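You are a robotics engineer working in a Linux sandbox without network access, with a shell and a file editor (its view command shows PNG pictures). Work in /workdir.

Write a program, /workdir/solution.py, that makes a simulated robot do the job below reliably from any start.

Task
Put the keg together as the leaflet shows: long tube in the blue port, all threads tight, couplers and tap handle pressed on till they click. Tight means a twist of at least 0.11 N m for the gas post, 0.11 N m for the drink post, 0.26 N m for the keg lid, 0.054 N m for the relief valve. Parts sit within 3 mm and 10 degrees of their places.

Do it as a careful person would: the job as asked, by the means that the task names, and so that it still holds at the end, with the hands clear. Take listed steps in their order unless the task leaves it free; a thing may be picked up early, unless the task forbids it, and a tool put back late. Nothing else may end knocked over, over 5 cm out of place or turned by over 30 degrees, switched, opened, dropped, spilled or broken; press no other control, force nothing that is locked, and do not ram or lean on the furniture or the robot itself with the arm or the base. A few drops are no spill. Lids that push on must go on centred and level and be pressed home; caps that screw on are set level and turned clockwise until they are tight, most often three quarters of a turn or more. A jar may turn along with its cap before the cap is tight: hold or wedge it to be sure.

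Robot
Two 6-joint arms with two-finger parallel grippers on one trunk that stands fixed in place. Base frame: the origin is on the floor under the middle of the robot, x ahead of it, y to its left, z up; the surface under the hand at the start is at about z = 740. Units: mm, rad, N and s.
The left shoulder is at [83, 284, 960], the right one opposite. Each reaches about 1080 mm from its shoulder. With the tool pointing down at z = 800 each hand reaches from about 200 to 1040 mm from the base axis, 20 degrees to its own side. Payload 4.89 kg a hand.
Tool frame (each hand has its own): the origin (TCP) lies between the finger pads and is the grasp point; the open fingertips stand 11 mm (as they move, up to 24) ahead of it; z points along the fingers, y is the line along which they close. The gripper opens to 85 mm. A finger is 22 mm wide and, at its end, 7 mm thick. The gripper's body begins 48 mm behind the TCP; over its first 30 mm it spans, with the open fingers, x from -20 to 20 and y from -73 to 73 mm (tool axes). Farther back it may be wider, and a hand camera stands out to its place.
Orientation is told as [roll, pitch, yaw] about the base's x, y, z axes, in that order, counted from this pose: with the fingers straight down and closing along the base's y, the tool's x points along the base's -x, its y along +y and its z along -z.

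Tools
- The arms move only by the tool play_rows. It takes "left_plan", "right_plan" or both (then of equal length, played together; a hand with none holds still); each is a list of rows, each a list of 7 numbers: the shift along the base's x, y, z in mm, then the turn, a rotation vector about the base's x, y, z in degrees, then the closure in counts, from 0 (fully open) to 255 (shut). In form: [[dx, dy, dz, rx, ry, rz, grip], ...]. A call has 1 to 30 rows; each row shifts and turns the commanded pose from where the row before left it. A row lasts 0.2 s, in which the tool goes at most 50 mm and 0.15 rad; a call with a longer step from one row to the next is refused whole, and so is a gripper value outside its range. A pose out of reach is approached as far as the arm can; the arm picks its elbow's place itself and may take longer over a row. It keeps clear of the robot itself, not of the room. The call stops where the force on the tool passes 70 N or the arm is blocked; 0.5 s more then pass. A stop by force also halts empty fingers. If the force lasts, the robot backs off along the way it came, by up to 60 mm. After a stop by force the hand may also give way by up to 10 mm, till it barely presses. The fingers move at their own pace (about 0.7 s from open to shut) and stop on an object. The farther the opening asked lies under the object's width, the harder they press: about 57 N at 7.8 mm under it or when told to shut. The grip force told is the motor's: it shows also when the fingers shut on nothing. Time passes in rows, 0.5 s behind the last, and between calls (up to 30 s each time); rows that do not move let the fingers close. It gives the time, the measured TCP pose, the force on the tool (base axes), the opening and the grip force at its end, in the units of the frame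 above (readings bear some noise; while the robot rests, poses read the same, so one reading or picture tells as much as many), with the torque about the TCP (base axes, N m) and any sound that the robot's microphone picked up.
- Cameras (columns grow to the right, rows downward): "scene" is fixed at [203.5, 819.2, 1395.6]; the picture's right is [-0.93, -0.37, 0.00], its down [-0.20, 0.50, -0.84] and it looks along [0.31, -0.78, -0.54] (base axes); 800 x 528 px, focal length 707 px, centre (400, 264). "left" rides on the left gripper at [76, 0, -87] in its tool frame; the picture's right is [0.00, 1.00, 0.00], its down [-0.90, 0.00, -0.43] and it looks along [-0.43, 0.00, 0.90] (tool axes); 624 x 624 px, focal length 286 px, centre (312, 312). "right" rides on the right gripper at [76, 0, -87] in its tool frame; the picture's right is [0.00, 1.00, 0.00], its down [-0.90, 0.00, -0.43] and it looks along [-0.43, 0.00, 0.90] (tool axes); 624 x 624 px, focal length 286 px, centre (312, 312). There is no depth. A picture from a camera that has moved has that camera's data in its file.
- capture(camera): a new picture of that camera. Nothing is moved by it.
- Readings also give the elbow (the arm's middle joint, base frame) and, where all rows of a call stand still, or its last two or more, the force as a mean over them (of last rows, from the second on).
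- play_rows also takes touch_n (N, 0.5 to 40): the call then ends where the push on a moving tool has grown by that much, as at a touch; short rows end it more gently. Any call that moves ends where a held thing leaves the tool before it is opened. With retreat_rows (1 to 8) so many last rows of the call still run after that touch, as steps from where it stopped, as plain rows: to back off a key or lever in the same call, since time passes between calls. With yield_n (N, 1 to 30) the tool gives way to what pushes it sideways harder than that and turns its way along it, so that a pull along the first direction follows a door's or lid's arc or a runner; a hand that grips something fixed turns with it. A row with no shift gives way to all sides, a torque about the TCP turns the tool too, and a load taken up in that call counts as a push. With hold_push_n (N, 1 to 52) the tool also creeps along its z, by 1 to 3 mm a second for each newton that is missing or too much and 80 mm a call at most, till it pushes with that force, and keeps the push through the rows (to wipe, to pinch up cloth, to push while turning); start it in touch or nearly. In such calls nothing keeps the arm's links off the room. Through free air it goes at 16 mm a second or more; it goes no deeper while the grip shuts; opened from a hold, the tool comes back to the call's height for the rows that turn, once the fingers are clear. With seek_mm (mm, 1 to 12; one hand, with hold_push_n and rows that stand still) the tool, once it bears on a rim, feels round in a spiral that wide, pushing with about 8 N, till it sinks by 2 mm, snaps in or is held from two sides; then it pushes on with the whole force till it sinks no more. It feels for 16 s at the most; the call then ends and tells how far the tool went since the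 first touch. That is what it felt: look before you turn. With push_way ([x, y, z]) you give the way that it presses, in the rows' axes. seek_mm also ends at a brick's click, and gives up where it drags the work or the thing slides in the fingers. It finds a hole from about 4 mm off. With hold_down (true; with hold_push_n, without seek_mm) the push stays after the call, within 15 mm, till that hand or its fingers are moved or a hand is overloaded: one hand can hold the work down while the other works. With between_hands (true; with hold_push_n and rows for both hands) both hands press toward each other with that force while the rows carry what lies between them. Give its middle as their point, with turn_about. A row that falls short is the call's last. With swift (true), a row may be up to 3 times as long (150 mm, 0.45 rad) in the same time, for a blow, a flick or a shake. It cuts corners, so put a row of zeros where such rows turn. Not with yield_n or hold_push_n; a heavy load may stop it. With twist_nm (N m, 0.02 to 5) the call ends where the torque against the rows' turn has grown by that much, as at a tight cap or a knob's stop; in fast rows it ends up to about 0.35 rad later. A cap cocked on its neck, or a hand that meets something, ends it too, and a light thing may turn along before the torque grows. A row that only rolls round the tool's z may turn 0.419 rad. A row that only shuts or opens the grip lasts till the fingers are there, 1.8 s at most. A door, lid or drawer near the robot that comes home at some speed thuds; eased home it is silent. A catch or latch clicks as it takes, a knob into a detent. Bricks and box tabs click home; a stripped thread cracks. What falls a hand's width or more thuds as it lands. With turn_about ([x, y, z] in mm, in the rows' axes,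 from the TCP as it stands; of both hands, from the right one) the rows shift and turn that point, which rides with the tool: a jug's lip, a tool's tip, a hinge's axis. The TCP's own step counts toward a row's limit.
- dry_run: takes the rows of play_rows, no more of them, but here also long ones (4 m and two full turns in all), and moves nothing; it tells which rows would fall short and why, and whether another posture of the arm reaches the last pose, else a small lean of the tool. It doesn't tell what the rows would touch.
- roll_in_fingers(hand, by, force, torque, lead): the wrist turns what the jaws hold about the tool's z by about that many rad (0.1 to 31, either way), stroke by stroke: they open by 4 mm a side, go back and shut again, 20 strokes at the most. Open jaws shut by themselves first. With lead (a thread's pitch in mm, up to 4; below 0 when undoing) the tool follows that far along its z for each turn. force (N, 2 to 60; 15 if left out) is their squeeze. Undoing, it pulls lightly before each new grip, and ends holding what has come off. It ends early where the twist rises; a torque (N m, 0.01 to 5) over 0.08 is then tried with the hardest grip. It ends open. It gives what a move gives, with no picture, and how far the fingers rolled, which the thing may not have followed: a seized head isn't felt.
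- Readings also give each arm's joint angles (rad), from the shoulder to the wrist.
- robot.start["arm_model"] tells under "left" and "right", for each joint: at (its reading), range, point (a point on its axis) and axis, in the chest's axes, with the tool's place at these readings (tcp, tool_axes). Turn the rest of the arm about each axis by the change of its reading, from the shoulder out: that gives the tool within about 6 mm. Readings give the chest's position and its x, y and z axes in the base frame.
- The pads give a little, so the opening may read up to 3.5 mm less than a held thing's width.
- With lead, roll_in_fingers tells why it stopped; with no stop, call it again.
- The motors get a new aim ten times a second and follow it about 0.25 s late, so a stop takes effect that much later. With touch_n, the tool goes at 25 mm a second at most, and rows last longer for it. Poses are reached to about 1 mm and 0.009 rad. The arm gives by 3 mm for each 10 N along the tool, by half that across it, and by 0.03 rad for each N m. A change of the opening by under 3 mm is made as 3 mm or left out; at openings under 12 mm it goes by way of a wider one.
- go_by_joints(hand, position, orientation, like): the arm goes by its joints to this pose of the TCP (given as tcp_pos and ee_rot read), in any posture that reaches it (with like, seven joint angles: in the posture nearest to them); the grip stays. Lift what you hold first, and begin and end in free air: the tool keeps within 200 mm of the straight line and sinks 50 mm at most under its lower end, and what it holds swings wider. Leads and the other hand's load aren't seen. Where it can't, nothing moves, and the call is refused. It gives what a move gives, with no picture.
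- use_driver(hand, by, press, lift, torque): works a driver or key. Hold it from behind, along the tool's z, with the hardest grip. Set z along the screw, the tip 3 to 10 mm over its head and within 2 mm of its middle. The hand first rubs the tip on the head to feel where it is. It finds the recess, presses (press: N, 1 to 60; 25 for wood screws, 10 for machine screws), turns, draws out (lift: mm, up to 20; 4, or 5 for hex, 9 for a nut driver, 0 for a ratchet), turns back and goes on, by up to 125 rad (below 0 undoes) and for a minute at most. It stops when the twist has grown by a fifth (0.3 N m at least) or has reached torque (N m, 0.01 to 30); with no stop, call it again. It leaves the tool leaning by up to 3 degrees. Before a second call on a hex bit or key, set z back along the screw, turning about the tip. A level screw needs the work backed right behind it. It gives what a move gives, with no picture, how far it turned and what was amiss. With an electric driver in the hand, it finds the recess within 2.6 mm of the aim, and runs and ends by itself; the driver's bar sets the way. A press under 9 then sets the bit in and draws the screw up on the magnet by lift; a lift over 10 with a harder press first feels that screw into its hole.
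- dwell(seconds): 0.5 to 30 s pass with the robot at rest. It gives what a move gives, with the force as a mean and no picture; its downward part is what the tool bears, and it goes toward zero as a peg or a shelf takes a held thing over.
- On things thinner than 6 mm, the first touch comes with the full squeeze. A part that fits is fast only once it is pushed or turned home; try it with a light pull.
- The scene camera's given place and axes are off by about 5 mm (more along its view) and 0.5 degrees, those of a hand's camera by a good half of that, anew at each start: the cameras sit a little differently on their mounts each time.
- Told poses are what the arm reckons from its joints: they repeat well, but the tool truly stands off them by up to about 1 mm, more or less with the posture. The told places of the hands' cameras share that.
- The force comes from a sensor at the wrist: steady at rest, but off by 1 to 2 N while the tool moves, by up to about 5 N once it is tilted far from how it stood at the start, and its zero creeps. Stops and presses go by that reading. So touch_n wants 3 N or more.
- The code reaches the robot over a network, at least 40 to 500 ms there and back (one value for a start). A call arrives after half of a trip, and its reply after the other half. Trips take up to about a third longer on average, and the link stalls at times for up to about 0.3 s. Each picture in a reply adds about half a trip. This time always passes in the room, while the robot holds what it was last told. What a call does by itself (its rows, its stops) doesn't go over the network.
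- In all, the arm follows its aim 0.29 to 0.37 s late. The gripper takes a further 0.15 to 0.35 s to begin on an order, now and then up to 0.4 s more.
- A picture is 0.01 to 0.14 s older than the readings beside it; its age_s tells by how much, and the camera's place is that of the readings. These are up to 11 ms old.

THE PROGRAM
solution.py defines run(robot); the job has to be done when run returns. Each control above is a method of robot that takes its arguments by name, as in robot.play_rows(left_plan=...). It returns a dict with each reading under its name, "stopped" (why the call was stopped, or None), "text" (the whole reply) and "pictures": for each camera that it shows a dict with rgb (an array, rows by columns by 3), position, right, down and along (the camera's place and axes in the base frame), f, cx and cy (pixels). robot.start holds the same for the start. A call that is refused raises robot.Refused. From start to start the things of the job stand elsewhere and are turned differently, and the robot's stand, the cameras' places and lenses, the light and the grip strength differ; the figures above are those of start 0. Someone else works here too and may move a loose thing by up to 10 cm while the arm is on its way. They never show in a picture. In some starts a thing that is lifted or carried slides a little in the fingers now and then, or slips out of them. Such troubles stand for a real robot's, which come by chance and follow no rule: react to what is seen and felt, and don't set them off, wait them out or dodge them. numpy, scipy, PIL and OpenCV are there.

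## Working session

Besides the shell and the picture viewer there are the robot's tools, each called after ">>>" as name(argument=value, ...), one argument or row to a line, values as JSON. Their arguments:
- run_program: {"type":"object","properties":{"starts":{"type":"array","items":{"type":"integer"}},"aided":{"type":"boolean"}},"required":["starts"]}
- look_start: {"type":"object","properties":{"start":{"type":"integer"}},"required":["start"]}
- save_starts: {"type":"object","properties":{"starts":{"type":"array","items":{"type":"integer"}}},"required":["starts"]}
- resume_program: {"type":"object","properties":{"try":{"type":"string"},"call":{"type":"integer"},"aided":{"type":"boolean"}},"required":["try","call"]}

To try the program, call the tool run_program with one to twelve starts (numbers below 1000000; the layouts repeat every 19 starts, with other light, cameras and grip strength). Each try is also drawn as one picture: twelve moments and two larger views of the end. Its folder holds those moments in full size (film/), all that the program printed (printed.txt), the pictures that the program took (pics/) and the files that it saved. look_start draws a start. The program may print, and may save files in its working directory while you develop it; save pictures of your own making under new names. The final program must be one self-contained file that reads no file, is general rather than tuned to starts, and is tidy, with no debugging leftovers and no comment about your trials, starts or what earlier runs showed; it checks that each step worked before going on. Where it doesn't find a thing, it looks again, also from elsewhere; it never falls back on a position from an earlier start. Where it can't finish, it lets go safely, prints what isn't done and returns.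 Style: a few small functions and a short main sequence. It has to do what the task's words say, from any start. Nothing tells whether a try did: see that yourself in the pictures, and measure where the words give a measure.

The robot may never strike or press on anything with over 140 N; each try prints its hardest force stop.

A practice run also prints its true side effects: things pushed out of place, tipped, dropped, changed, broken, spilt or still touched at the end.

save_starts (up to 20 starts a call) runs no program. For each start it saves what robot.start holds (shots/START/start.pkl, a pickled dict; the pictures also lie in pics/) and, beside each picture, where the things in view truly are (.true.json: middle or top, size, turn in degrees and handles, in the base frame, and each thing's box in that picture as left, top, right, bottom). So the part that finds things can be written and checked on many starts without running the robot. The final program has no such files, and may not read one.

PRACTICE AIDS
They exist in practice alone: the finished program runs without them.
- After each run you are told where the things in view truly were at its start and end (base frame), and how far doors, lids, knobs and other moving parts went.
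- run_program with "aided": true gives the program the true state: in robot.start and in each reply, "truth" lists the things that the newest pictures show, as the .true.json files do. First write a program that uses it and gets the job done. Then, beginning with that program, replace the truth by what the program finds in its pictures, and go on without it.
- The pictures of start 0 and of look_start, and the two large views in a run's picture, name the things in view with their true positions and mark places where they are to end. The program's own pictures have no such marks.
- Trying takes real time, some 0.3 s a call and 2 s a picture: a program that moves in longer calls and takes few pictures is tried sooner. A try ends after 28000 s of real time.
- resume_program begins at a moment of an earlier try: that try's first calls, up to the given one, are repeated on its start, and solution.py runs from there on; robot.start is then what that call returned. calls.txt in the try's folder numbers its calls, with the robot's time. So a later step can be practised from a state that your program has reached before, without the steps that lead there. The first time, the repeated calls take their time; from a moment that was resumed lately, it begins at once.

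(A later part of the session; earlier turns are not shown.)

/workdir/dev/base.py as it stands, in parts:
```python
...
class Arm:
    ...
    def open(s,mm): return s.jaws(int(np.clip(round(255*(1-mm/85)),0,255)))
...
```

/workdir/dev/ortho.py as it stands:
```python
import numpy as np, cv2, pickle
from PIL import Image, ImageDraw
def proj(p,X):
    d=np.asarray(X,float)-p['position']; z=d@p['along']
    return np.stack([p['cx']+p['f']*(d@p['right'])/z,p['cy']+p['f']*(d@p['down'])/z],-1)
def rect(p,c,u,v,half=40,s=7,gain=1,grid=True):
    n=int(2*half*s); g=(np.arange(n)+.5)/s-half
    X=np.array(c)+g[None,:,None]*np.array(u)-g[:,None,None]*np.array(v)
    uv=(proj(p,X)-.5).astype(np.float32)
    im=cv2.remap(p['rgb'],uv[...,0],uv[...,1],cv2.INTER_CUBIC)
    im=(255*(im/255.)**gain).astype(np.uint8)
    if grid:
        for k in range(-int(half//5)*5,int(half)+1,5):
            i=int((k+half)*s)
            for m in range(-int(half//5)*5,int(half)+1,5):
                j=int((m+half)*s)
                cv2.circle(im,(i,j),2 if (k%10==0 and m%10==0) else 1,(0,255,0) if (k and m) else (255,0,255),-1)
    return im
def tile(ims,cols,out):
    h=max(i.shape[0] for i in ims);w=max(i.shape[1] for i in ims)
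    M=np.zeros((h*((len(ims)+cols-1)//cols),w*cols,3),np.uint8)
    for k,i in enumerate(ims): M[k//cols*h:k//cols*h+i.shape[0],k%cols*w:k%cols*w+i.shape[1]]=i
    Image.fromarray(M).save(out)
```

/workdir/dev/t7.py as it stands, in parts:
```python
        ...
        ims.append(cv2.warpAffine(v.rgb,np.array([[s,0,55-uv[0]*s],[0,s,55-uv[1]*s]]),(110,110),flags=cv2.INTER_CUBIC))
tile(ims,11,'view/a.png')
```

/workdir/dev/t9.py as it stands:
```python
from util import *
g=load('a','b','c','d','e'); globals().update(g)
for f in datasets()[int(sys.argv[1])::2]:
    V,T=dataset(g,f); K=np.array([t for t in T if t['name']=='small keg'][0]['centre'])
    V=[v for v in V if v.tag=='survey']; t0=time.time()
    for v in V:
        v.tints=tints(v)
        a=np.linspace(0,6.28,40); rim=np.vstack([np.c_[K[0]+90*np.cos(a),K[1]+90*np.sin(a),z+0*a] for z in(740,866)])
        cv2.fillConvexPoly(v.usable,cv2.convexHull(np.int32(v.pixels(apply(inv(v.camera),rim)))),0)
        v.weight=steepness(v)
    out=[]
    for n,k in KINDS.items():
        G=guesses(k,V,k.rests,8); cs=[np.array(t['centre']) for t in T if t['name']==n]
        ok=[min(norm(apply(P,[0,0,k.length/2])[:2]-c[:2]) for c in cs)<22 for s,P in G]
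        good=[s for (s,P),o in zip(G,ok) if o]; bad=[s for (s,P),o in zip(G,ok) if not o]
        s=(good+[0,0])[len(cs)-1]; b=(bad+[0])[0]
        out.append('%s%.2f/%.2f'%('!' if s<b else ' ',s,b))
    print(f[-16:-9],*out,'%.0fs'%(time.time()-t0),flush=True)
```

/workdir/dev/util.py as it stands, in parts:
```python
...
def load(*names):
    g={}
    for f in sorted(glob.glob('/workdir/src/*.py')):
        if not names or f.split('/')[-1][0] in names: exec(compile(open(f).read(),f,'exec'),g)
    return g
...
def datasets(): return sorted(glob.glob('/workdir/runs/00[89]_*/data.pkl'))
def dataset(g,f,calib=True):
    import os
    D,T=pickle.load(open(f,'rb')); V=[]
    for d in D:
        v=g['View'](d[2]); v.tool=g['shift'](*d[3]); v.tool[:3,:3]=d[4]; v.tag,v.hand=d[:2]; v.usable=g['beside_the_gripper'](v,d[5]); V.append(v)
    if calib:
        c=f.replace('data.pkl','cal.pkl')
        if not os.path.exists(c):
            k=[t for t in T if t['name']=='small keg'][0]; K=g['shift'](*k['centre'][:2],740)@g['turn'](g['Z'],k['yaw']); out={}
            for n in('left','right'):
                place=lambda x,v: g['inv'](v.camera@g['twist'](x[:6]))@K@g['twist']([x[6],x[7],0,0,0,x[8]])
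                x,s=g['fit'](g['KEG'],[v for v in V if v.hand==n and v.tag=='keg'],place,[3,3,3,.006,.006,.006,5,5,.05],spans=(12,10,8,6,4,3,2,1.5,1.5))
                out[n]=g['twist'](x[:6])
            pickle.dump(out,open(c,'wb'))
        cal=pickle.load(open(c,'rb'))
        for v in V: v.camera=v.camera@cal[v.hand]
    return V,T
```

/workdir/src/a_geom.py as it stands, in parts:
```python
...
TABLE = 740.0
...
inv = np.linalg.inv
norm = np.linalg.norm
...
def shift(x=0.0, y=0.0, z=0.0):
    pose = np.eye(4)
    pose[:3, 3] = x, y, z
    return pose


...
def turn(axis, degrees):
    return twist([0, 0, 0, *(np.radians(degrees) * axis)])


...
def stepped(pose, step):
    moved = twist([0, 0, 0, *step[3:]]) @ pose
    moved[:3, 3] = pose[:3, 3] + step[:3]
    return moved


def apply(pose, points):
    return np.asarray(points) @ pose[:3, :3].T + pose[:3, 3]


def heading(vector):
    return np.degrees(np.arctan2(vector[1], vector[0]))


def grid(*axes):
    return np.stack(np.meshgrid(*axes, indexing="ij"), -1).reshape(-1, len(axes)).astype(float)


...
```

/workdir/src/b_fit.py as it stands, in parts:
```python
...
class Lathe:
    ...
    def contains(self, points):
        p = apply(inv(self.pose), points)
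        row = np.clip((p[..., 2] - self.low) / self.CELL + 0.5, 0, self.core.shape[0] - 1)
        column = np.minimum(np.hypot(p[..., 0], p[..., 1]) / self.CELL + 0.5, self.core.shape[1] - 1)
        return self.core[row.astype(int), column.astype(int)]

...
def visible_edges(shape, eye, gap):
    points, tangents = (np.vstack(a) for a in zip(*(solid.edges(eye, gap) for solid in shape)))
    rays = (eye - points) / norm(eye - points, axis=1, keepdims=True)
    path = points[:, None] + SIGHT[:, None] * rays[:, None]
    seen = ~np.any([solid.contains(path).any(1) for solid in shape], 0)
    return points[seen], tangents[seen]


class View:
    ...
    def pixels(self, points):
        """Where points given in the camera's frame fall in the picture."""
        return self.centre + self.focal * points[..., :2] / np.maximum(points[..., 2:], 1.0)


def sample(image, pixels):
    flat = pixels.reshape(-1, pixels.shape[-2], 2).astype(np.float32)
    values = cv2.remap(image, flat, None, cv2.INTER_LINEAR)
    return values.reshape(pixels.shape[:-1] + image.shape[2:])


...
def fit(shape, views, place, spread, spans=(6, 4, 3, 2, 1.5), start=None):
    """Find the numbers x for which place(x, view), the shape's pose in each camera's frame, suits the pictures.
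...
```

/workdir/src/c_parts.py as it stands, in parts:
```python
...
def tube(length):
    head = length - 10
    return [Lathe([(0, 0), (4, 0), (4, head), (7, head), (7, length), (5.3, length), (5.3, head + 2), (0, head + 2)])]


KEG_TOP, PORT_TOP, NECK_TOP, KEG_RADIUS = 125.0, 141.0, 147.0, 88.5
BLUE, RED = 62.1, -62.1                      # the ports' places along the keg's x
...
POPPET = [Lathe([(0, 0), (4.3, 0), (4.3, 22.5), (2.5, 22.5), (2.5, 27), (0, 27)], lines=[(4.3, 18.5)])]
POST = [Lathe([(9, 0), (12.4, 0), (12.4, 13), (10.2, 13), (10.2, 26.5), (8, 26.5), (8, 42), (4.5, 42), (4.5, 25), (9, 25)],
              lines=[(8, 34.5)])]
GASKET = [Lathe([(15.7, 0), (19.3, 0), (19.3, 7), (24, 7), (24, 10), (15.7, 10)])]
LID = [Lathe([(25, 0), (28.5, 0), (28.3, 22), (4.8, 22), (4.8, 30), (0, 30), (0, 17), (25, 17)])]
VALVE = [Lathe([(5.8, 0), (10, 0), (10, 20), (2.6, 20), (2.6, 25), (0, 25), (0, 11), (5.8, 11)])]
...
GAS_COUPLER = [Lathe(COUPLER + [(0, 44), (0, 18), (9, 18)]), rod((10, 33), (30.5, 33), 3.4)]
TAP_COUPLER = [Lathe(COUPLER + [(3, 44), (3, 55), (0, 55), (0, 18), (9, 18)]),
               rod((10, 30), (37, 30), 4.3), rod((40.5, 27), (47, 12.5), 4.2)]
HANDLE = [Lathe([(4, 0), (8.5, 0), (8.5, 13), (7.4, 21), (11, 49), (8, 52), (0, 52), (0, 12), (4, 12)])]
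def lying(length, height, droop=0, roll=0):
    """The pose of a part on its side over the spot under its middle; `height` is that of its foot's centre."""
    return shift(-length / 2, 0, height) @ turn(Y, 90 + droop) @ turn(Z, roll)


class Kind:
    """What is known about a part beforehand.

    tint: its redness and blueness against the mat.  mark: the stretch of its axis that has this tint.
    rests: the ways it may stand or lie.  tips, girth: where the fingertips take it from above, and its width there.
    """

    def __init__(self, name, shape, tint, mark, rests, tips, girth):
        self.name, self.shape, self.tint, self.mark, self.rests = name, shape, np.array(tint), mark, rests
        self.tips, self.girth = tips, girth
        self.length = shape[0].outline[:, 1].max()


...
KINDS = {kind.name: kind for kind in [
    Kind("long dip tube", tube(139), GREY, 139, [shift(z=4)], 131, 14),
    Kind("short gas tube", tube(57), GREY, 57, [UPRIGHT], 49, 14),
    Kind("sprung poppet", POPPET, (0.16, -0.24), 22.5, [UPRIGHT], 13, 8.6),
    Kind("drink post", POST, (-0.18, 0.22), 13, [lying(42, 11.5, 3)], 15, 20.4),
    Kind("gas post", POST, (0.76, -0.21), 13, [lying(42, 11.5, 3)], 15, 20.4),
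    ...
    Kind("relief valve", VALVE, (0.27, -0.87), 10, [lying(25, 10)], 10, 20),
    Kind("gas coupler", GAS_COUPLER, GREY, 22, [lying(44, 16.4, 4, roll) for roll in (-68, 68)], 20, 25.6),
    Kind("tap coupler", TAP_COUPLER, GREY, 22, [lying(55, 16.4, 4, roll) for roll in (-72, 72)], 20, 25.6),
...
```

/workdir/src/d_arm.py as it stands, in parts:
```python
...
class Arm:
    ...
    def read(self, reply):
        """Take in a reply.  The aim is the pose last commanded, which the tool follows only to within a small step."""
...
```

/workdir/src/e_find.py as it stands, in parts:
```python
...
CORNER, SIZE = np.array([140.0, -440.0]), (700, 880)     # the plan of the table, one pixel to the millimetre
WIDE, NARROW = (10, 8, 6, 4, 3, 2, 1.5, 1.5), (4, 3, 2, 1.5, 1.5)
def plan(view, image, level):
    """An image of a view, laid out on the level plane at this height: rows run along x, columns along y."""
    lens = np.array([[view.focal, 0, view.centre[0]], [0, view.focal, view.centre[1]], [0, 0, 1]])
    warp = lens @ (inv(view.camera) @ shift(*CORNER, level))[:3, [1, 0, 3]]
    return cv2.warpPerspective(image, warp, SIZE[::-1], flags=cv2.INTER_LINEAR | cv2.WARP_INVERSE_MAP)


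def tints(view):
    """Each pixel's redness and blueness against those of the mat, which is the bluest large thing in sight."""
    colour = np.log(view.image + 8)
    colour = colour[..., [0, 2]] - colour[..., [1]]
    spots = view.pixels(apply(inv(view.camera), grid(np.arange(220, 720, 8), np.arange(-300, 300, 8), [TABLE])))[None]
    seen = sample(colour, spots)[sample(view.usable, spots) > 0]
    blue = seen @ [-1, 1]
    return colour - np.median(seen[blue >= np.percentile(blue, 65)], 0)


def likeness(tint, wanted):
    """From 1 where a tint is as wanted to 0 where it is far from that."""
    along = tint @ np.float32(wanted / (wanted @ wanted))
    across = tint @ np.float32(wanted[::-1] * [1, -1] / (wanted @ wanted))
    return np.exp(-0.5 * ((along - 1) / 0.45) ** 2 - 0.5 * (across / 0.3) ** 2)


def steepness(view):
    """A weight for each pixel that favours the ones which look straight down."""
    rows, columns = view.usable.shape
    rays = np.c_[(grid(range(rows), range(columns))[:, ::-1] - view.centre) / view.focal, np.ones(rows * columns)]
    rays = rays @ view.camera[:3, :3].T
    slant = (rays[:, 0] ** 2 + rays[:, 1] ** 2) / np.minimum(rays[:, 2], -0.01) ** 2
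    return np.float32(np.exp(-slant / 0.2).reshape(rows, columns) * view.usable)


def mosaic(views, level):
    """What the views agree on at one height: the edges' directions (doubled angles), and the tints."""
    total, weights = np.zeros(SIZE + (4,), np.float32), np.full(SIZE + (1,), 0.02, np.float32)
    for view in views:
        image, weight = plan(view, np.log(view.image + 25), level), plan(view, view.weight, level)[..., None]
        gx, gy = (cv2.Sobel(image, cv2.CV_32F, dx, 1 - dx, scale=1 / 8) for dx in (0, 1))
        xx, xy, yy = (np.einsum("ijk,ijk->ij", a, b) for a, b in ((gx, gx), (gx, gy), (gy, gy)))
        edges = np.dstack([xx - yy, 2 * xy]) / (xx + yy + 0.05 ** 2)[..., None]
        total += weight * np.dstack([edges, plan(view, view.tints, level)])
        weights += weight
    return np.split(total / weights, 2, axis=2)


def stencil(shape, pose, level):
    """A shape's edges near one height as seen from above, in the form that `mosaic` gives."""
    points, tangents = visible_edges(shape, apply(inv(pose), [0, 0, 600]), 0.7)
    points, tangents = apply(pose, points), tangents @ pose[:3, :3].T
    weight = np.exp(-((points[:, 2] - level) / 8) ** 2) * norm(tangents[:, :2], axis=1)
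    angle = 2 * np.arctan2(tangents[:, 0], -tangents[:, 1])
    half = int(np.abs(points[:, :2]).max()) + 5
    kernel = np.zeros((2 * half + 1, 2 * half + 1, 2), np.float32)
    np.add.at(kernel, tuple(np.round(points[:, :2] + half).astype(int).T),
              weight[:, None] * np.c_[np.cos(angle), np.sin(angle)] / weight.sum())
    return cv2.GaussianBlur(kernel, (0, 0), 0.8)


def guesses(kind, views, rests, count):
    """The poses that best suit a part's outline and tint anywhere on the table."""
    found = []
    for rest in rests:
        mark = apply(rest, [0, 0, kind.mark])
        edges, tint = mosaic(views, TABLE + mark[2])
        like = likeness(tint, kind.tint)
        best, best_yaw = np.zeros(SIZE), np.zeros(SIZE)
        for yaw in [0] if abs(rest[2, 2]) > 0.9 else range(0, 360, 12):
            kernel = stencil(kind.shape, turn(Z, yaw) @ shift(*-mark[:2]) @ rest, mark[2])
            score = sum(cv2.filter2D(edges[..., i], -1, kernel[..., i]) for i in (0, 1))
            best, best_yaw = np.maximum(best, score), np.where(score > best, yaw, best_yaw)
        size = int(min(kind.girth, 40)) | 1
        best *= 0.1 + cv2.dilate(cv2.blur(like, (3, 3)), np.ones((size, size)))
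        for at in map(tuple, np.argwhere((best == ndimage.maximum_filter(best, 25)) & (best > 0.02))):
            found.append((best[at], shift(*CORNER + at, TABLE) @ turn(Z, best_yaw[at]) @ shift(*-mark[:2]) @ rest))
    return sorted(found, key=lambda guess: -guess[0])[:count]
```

```bash
cd /workdir && cat > dev/t10.py <<'EOF'
from util import *
g=load('a','b','c','d','e'); globals().update(g)
ims=[]
for f in (datasets()[3],datasets()[4]):
    V,T=dataset(g,f); K=np.array([t for t in T if t['name']=='small keg'][0]['centre'])
    V=[v for v in V if v.tag=='survey']; t0=time.time()
    for v in V:
        v.tints=tints(v)
        a=np.linspace(0,6.28,40); rim=np.vstack([np.c_[K[0]+90*np.cos(a),K[1]+90*np.sin(a),z+0*a] for z in(740,866)])
        cv2.fillConvexPoly(v.usable,cv2.convexHull(np.int32(v.pixels(apply(inv(v.camera),rim)))),0)
        v.weight=steepness(v)
    W=[plan(v,v.weight,760)[...,None] for v in V]
    im=(sum(w*plan(v,v.image,760) for w,v in zip(W,V))/(sum(W)+1e-4)).astype(np.uint8)
    for n,c in (('sprung poppet',(0,255,0)),('gas coupler',(255,0,255))):
        k=KINDS[n]
        for s,P in guesses(k,V,k.rests,8):
            p=(apply(P,[0,0,k.mark])[:2]-CORNER).astype(int)[::-1]; cv2.circle(im,tuple(p),12,c,1); cv2.putText(im,'%.2f'%s,tuple(p+12),0,.4,c)
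    ims.append(im)
tile(ims,2,'view/a.png')
EOF
python3 dev/t10.py
```

```text
(no output)
```

View /workdir/view/a.png

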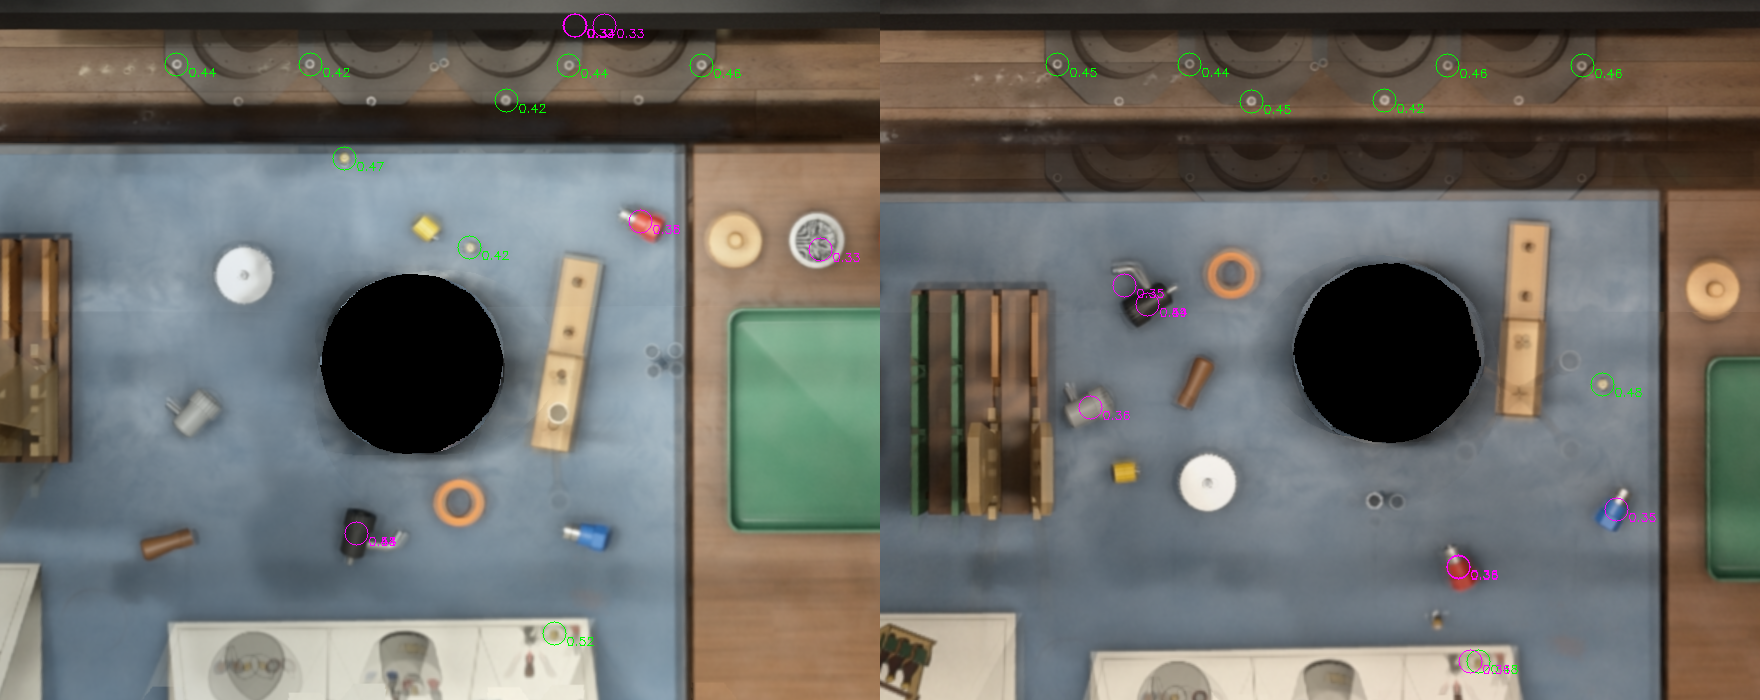

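```bash
cd /workdir && python3 - <<'EOF'
s=open('src/e_find.py').read()
a=s.index('def tints'); b=s.index('def steepness')
s=s[:a]+'''def tints(view):
    """Each pixel's redness, blueness and brightness against those of the mat, the bluest large thing in sight."""
    colour = np.log(view.image + 8) @ np.float32([[1, 0, 1 / 3], [-1, -1, 1 / 3], [0, 1, 1 / 3]])
    spots = view.pixels(apply(inv(view.camera), grid(np.arange(220, 720, 8), np.arange(-300, 300, 8), [TABLE])))[None]
    seen = sample(colour, spots)[sample(view.usable, spots) > 0]
    blue = seen @ [-1, 1, 0]
    return colour - np.median(seen[blue >= np.percentile(blue, 65)], 0)


def likeness(tint, wanted):
    """From 1 where a tint is as wanted to 0 where it is far from that."""
    red, blue = wanted[:2] / (wanted[:2] @ wanted[:2])
    misses = (tint - np.float32(wanted)) @ np.float32([[red, blue, 0], [blue, -red, 0], [0, 0, 1]] / np.array([0.45, 0.3, 0.4]))
    return np.exp(-0.5 * np.einsum("...i,...i", misses, misses))


'''+s[b:]
s=s.replace("SIZE + (4,)","SIZE + (5,)").replace("return np.split(total / weights, 2, axis=2)","return np.split(total / weights, [2], axis=2)").replace("0.05 ** 2","0.03 ** 2")
a=s.index('def stencil')
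s=s[:a]+'''def stencil(shape, pose, level):
    """Three kernels for a shape seen from above: its edges near one height as `mosaic` gives them, and its body."""
    points, tangents = visible_edges(shape, apply(inv(pose), [0, 0, 600]), 0.7)
    points, tangents = apply(pose, points), tangents @ pose[:3, :3].T
    weight = np.exp(-((points[:, 2] - level) / 8) ** 2) * norm(tangents[:, :2], axis=1)
    angle = 2 * np.arctan2(tangents[:, 0], -tangents[:, 1])
    half = int(np.abs(points[:, :2]).max()) + 11
    across = np.arange(-half, half + 1)
    edges = np.zeros((len(across), len(across), 2), np.float32)
    np.add.at(edges, tuple(np.round(points[:, :2] + half).astype(int).T),
              weight[:, None] * np.c_[np.cos(angle), np.sin(angle)] / weight.sum())
    cells = apply(inv(pose), grid(across, across, level + np.arange(-10, 16, 1.5)))
    body = np.any([solid.contains(cells) for solid in shape], 0).reshape(len(across), len(across), -1).any(2)
    gap = ndimage.distance_transform_edt(~body)
    around = (gap > 4) & (gap < 10)
    return np.dstack([cv2.GaussianBlur(edges, (0, 0), 0.8), body / body.sum() - around / around.sum()])


def guesses(kind, views, rests, count):
    """The poses that best suit a part's outline and tint anywhere on the table."""
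    found = []
    for rest in rests:
        mark = apply(rest, [0, 0, kind.mark])
        rest = shift(*-mark[:2]) @ rest
        edges, tint = mosaic(views, TABLE + mark[2])
        layers = [*cv2.split(edges), likeness(tint, kind.tint)]
        best, best_yaw = np.zeros(SIZE), np.zeros(SIZE)
        for yaw in [0] if abs(rest[2, 2]) > 0.9 else range(0, 360, 12):
            kernels = cv2.split(stencil(kind.shape, turn(Z, yaw) @ rest, mark[2]))
            cosine, sine, contrast = (cv2.filter2D(layer, -1, kernel) for layer, kernel in zip(layers, kernels))
            score = (cosine + sine) * np.sqrt(np.maximum(contrast, 0.01))
            best, best_yaw = np.maximum(best, score), np.where(score > best, yaw, best_yaw)
        for at in map(tuple, np.argwhere((best == ndimage.maximum_filter(best, 25)) & (best > 0.02))):
            found.append((best[at], shift(*CORNER + at, TABLE) @ turn(Z, best_yaw[at]) @ rest))
    return sorted(found, key=lambda guess: -guess[0])[:count]
'''
open('src/e_find.py','w').write(s)
s=open('src/c_parts.py').read()
a=s.index('GREY =')
s=s[:a]+'''STEEL = 0.12, -0.12, 0.1
UPRIGHT = np.eye(4)
KINDS = {kind.name: kind for kind in [
    Kind("long dip tube", tube(139), STEEL, 139, [shift(z=4)], 131, 14),
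    Kind("short gas tube", tube(57), STEEL, 57, [UPRIGHT], 49, 14),
    Kind("sprung poppet", POPPET, (0.16, -0.24, 0.2), 22.5, [UPRIGHT], 13, 8.6),
    Kind("drink post", POST, (-0.2, 0.22, -0.1), 13, [lying(42, 11.5, 3)], 15, 20.4),
    Kind("gas post", POST, (0.76, -0.21, -0.2), 13, [lying(42, 11.5, 3)], 15, 20.4),
    Kind("neck gasket", GASKET, (0.52, -0.63, 0.05), 10, [UPRIGHT], 5, 47.5),
    Kind("keg lid", LID, (0.12, -0.11, 0.45), 22, [UPRIGHT], 10, 57),
    Kind("relief valve", VALVE, (0.27, -0.87, 0.0), 10, [lying(25, 10)], 10, 20),
    Kind("gas coupler", GAS_COUPLER, (0.14, -0.14, 0.05), 22, [lying(44, 16.4, 4, roll) for roll in (-68, 68)], 20, 25.6),
    Kind("tap coupler", TAP_COUPLER, (0.14, -0.14, -0.6), 22, [lying(55, 16.4, 4, roll) for roll in (-72, 72)], 20, 25.6),
    Kind("tap handle", HANDLE, (0.37, -0.35, -0.3), 26, [lying(52, 8.6, -3)], 30, 22)]}
'''
s=s.replace("tint: its redness and blueness against the mat.  mark: the stretch of its axis that has this tint.","tint: its redness, blueness and brightness against the mat.  mark: the place on its axis whose level shows it best.")
open('src/c_parts.py','w').write(s)
EOF
export OMP_NUM_THREADS=1 OPENBLAS_NUM_THREADS=1; (python3 dev/t9.py 0 > /tmp/a.txt & python3 dev/t9.py 1 > /tmp/b.txt; wait); cat /tmp/a.txt /tmp/b.txt
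```

```text
_start0 !0.00/0.29  0.38/0.22 !0.32/0.38  0.17/0.04  0.18/0.15  0.76/0.14  0.60/0.23  0.38/0.13  0.30/0.17  0.28/0.12  0.40/0.25 27s
_start2 !0.27/0.38  0.46/0.23  0.40/0.32  0.16/0.04  0.21/0.14  0.76/0.11  0.55/0.37  0.39/0.14  0.29/0.22  0.27/0.14  0.41/0.33 26s
_start4  0.39/0.31  0.46/0.20 !0.33/0.37  0.17/0.04  0.23/0.13  0.83/0.14  0.63/0.10  0.37/0.15  0.29/0.17  0.28/0.14  0.44/0.26 26s
start26  0.38/0.28  0.45/0.22 !0.31/0.39  0.17/0.04  0.22/0.13  0.84/0.13  0.61/0.22  0.35/0.12  0.38/0.18  0.24/0.18  0.42/0.25 26s
start28 !0.00/0.37  0.53/0.23  0.35/0.34  0.19/0.04  0.20/0.14  0.72/0.09  0.56/0.30  0.37/0.12  0.41/0.22  0.36/0.18  0.40/0.24 26s
start33 !0.33/0.37  0.51/0.24 !0.34/0.38  0.18/0.06  0.22/0.14  0.70/0.12  0.44/0.22  0.40/0.13  0.41/0.19  0.34/0.15  0.45/0.27 26s
start35  0.49/0.37  0.51/0.29  0.40/0.22  0.16/0.05  0.22/0.19  0.83/0.10  0.60/0.48  0.44/0.15  0.34/0.26  0.35/0.17  0.46/0.37 26s
_start1  0.33/0.27  0.47/0.18  0.37/0.20  0.19/0.05  0.18/0.17  0.82/0.10  0.59/0.37  0.40/0.13  0.35/0.26  0.32/0.11  0.37/0.35 26s
_start3  0.48/0.25  0.32/0.20  0.34/0.31  0.14/0.04  0.20/0.14  0.81/0.10  0.57/0.30  0.36/0.15  0.26/0.22  0.33/0.14  0.45/0.29 25s
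_start5  0.31/0.24  0.42/0.20  0.43/0.36  0.17/0.04  0.17/0.09  0.77/0.09  0.53/0.38  0.39/0.13  0.34/0.21  0.28/0.14  0.41/0.21 26s
start27  0.48/0.33  0.41/0.20  0.37/0.23  0.17/0.04  0.24/0.15  0.85/0.10  0.60/0.29  0.37/0.14  0.33/0.21  0.28/0.12  0.35/0.26 26s
start31  0.32/0.26  0.42/0.21  0.37/0.32  0.19/0.05  0.27/0.15  0.76/0.14  0.61/0.23  0.38/0.12  0.36/0.17  0.30/0.14  0.36/0.24 25s
start34  0.36/0.28  0.49/0.22 !0.00/0.34  0.14/0.05  0.19/0.15  0.72/0.10  0.64/0.29  0.38/0.13  0.33/0.20  0.33/0.13  0.45/0.28 26s
start36 !0.00/0.29  0.28/0.22  0.40/0.30  0.18/0.06  0.23/0.14  0.80/0.10  0.55/0.09  0.43/0.17  0.30/0.16  0.33/0.11  0.44/0.25 27s
```

```bash
cd /workdir && sed -i "s/(('sprung poppet',(0,255,0)),('gas coupler',(255,0,255)))/(('sprung poppet',(0,255,0)),('long dip tube',(255,0,255)))/; s/(datasets()\[3\],datasets()\[4\])/(datasets()[0],datasets()[11])/; s/k.rests,8/k.rests,6/" dev/t10.py && python3 dev/t10.py
```

```text
(no output)
```

View /workdir/view/a.png

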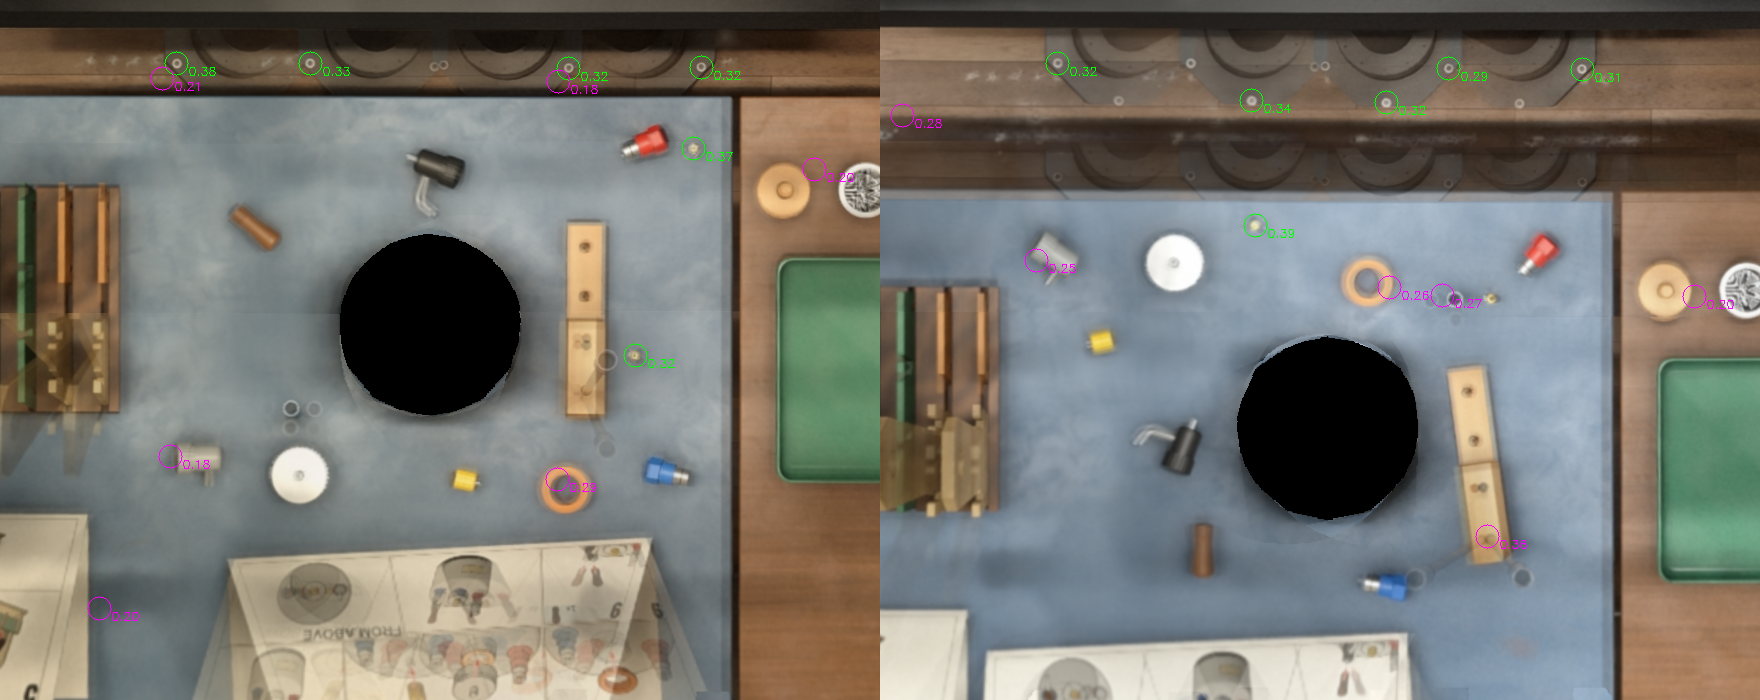

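```bash
cd /workdir && python3 - <<'EOF'
s=open('src/e_find.py').read()
s=s.replace("level + np.arange(-10, 16, 1.5)","level + np.arange(-6, 16, 1.5)").replace("np.maximum(contrast, 0.01)","np.maximum(contrast, 0) + 0.04")
s=s.replace("def guesses(kind, views, rests, count):","def guesses(kind, views, rests, region):").replace('tint anywhere on the table."""','tint in a region of the plan, the likeliest first."""')
s=s.replace("& (best > 0.02))):","& (best > 0.02) & region)):").replace("-guess[0])[:count]","-guess[0])")
s+='''

def refine(shape, pose, views, spread, spans=WIDE):
    """Fit a pose to the views.  `spread`: how far it may be off along, and in rad about, the base's axes."""
    x, score = fit(shape, views, lambda x, view: inv(view.camera) @ stepped(pose, x), spread, spans)
    return stepped(pose, x), score


def on_table(pose, off):
    """The spread for a part that rests on the table within `off` of this pose."""
    return [off, off, 0.3, 0.003, 0.003, 0.003 if abs(pose[2, 2]) > 0.9 else 0.15]


def best_views(views, point, count):
    weights = [sample(view.weight, view.pixels(apply(inv(view.camera), [[point]])))[0, 0] for view in views]
    return [views[i] for i in np.argsort(weights)[::-1][:count]]


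def locate(kind, views, rests, region):
    """The poses at which a part may be, each with its merit, the best first."""
    found = []
    for score, pose in guesses(kind, views, rests, region)[:6]:
        seeing = best_views(views, apply(pose, [0, 0, kind.mark]), 4)
        pose, agreement = refine(kind.shape, pose, seeing, on_table(pose, 2), NARROW)
        found.append((score * agreement, pose))
    return sorted(found, key=lambda guess: -guess[0])


def find_keg(views):
    """The keg's rough pose: its place from the rims on its top, its turn from the blue and the red port."""
    edges, tint = mosaic(views, TABLE + KEG_TOP)
    across = np.arange(-90, 91)
    x, y = grid(across, across).T.reshape(2, len(across), -1)
    angle, radius = np.arctan2(y, x), np.hypot(x, y)
    rims = np.exp(-((radius - 85) / 3) ** 2) + np.exp(-((radius - 22) / 3) ** 2)
    score = sum(cv2.filter2D(edges[..., i], -1, rims * wave(2 * angle)) for i, wave in enumerate((np.cos, np.sin)))
    row, column = np.argmax(score[90:-90, 90:-90]) // (SIZE[1] - 180), np.argmax(score[90:-90, 90:-90]) % (SIZE[1] - 180)
    blue = tint[row:row + 181, column:column + 181] @ [-1, 1, 0] * (abs(radius - BLUE) < 16)
    return shift(*CORNER + [row + 90, column + 90], TABLE) @ turn(Z, heading([(blue * x).sum(), (blue * y).sum()]))


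def mat_pixels(view):
    red, blue, bright = cv2.split(cv2.blur(view.tints, (3, 3)))
    mask = (abs(red - blue) < 0.15) & (abs(red + blue) < 0.09) & (bright > -1.3) & (view.usable > 0)
    labels, _ = ndimage.label(ndimage.binary_opening(mask, iterations=2))
    return np.uint8((labels > 0) & (np.bincount(labels.ravel())[labels] > 1500))


def mat_region(views):
    """The part of the plan that the mat spans."""
    seen = sum(plan(view, view.mat, TABLE) for view in views) >= 2
    labels, _ = ndimage.label(ndimage.binary_opening(seen, iterations=4))
    largest = labels == np.argmax(np.bincount(labels.ravel())[1:]) + 1
    return cv2.fillConvexPoly(np.zeros(SIZE, np.uint8), cv2.convexHull(cv2.findNonZero(np.uint8(largest))), 1) > 0


CELL = 4


def carve(views, region):
    """How high things may stand, cell by cell: wherever a view shows bare mat, the air on the way to it is free."""
    heights = np.full(SIZE, 300, np.float32)
    for level in [*range(280, 60, -8), *range(60, -1, -4)]:
        heights[np.any([plan(view, view.mat, TABLE + level) for view in views], 0)] = level
    return TABLE + heights[::CELL, ::CELL]
'''
open('src/e_find.py','w').write(s)
EOF
cat > dev/t9.py <<'EOF'
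from util import *
g=load('a','b','c','d','e'); globals().update(g)
ims=[]
for f in datasets()[int(sys.argv[1])::2]:
    V,T=dataset(g,f); kt=[t for t in T if t['name']=='small keg'][0]; K=np.array(kt['centre'])
    V=[v for v in V if v.tag=='survey']; t0=time.time()
    for v in V: v.tints=tints(v); v.weight=steepness(v)
    k=find_keg(V); out=[str((k[:2,3]-K[:2]).round()),'%3.0f'%((heading(k[:3,0])-kt['yaw']+180)%360-180)]
    for v in V:
        a=np.linspace(0,6.28,40); rim=np.vstack([np.c_[K[0]+90*np.cos(a),K[1]+90*np.sin(a),z+0*a] for z in(740,866)])
        cv2.fillConvexPoly(v.usable,cv2.convexHull(np.int32(v.pixels(apply(inv(v.camera),rim)))),0)
        v.weight=steepness(v); v.mat=mat_pixels(v)
    reg=mat_region(V); H=carve(V,reg)
    im=cv2.applyColorMap(np.uint8(255*((H-740)/300)**.5),cv2.COLORMAP_TURBO)[...,::-1].copy(); im=cv2.resize(im,None,fx=2,fy=2,interpolation=0)
    cv2.drawContours(im,cv2.findContours(np.uint8(reg[::2,::2]),0,1)[0],-1,(255,255,255),1); ims.append(im)
    for n,k in KINDS.items():
        G=locate(k,V,k.rests,reg); cs=[np.array(t['centre']) for t in T if t['name']==n]
        ok=[min(norm(apply(P,[0,0,k.length/2])[:2]-c[:2]) for c in cs)<22 for s,P in G]
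        good=[s for (s,P),o in zip(G,ok) if o]; bad=[s for (s,P),o in zip(G,ok) if not o]
        s=(good+[0,0])[len(cs)-1]; b=(bad+[0])[0]
        out.append('%s%2.0f/%2.0f'%('!' if s<b else ' ',100*s,100*b))
    print(f[-16:-9],*out,'%.0fs'%(time.time()-t0),flush=True)
tile(ims,4,'view/%s.png'%'ab'[int(sys.argv[1])])
EOF
export OMP_NUM_THREADS=1 OPENBLAS_NUM_THREADS=1; (python3 dev/t9.py 0 > /tmp/a.txt & python3 dev/t9.py 1 > /tmp/b.txt; wait); cat /tmp/a.txt /tmp/b.txt
```

```text
_start0 [ 0. -1.] -15  24/ 4  29/ 6  14/ 6   7/ 2   7/ 3  45/ 2  32/ 3  17/ 5  12/ 3  14/ 3  18/ 5 31s
_start2 [ 0. -1.]  -0  18/ 5  26/ 4  14/ 3   5/ 2   7/ 3  37/ 2  28/ 2  17/ 4   9/ 3   9/ 3  18/ 7 30s
_start4 [ 0. -1.]   6  30/ 3  29/ 4  14/ 7   6/ 3   9/ 4  49/ 2  34/ 2  16/ 5  12/ 4  14/ 3  20/ 8 30s
start26 [0. 0.]  -4  25/ 3  27/ 4  15/ 5   6/ 2   8/ 3  54/ 2  29/ 2  16/ 4  16/ 4  12/ 5  18/ 7 30s
start28 [1. 0.] -15  15/ 3  29/ 3  11/ 6   6/ 1   6/ 3  41/ 1  30/ 2  16/ 4  15/ 4  14/ 5  19/ 6 30s
start33 [0. 0.]  -9  19/ 4  28/ 4  12/ 5   6/ 2   8/ 4  42/ 2  16/ 2  18/ 5  16/ 3  17/ 5  21/ 6 30s
start35 [0. 1.]  -6  20/ 5  26/ 7  13/ 4   6/ 2   7/ 5  54/ 2  31/ 2  18/ 4  10/ 5  13/ 2  21/ 9 30s
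_start1 [-2. -1.]  11  28/ 3  31/ 4  17/ 6   7/ 2   6/ 4  38/ 2  24/ 2  17/ 4  14/ 4  14/ 2  15/ 8 31s
_start3 [ 0. -1.]  -5  23/ 2  21/ 5  13/ 6   4/ 2   7/ 3  42/ 1  29/ 2  15/ 5   9/ 4  14/ 2  18/ 6 30s
_start5 [-1.  0.]  -3  21/ 3  30/ 5  17/ 4   7/ 2   7/ 3  46/ 2  29/ 2  18/ 5  13/ 4  14/ 4  19/ 5 30s
start27 [0. 0.] -10  32/ 4  28/ 3  15/ 7   7/ 3  10/ 4  55/ 2  26/ 2  14/ 4  13/ 4  12/ 4  12/ 6 30s
start31 [ 1. -1.]  -5  27/ 4  29/ 7  17/ 6   7/ 3  11/ 3  45/ 2  31/ 2  15/ 4  14/ 3  12/ 4  14/ 6 30s
start34 [0. 0.]  -2  26/ 5  39/ 4  10/ 6   5/ 2   8/ 4  43/ 2  30/ 2  14/ 4  10/ 4  14/ 3  17/ 6 30s
start36 [-1.  0.]   2  24/ 6  31/ 3  17/ 8   8/ 3  10/ 3  47/ 2  23/ 1  19/ 6  11/ 3  14/ 2  18/ 5 30s
```

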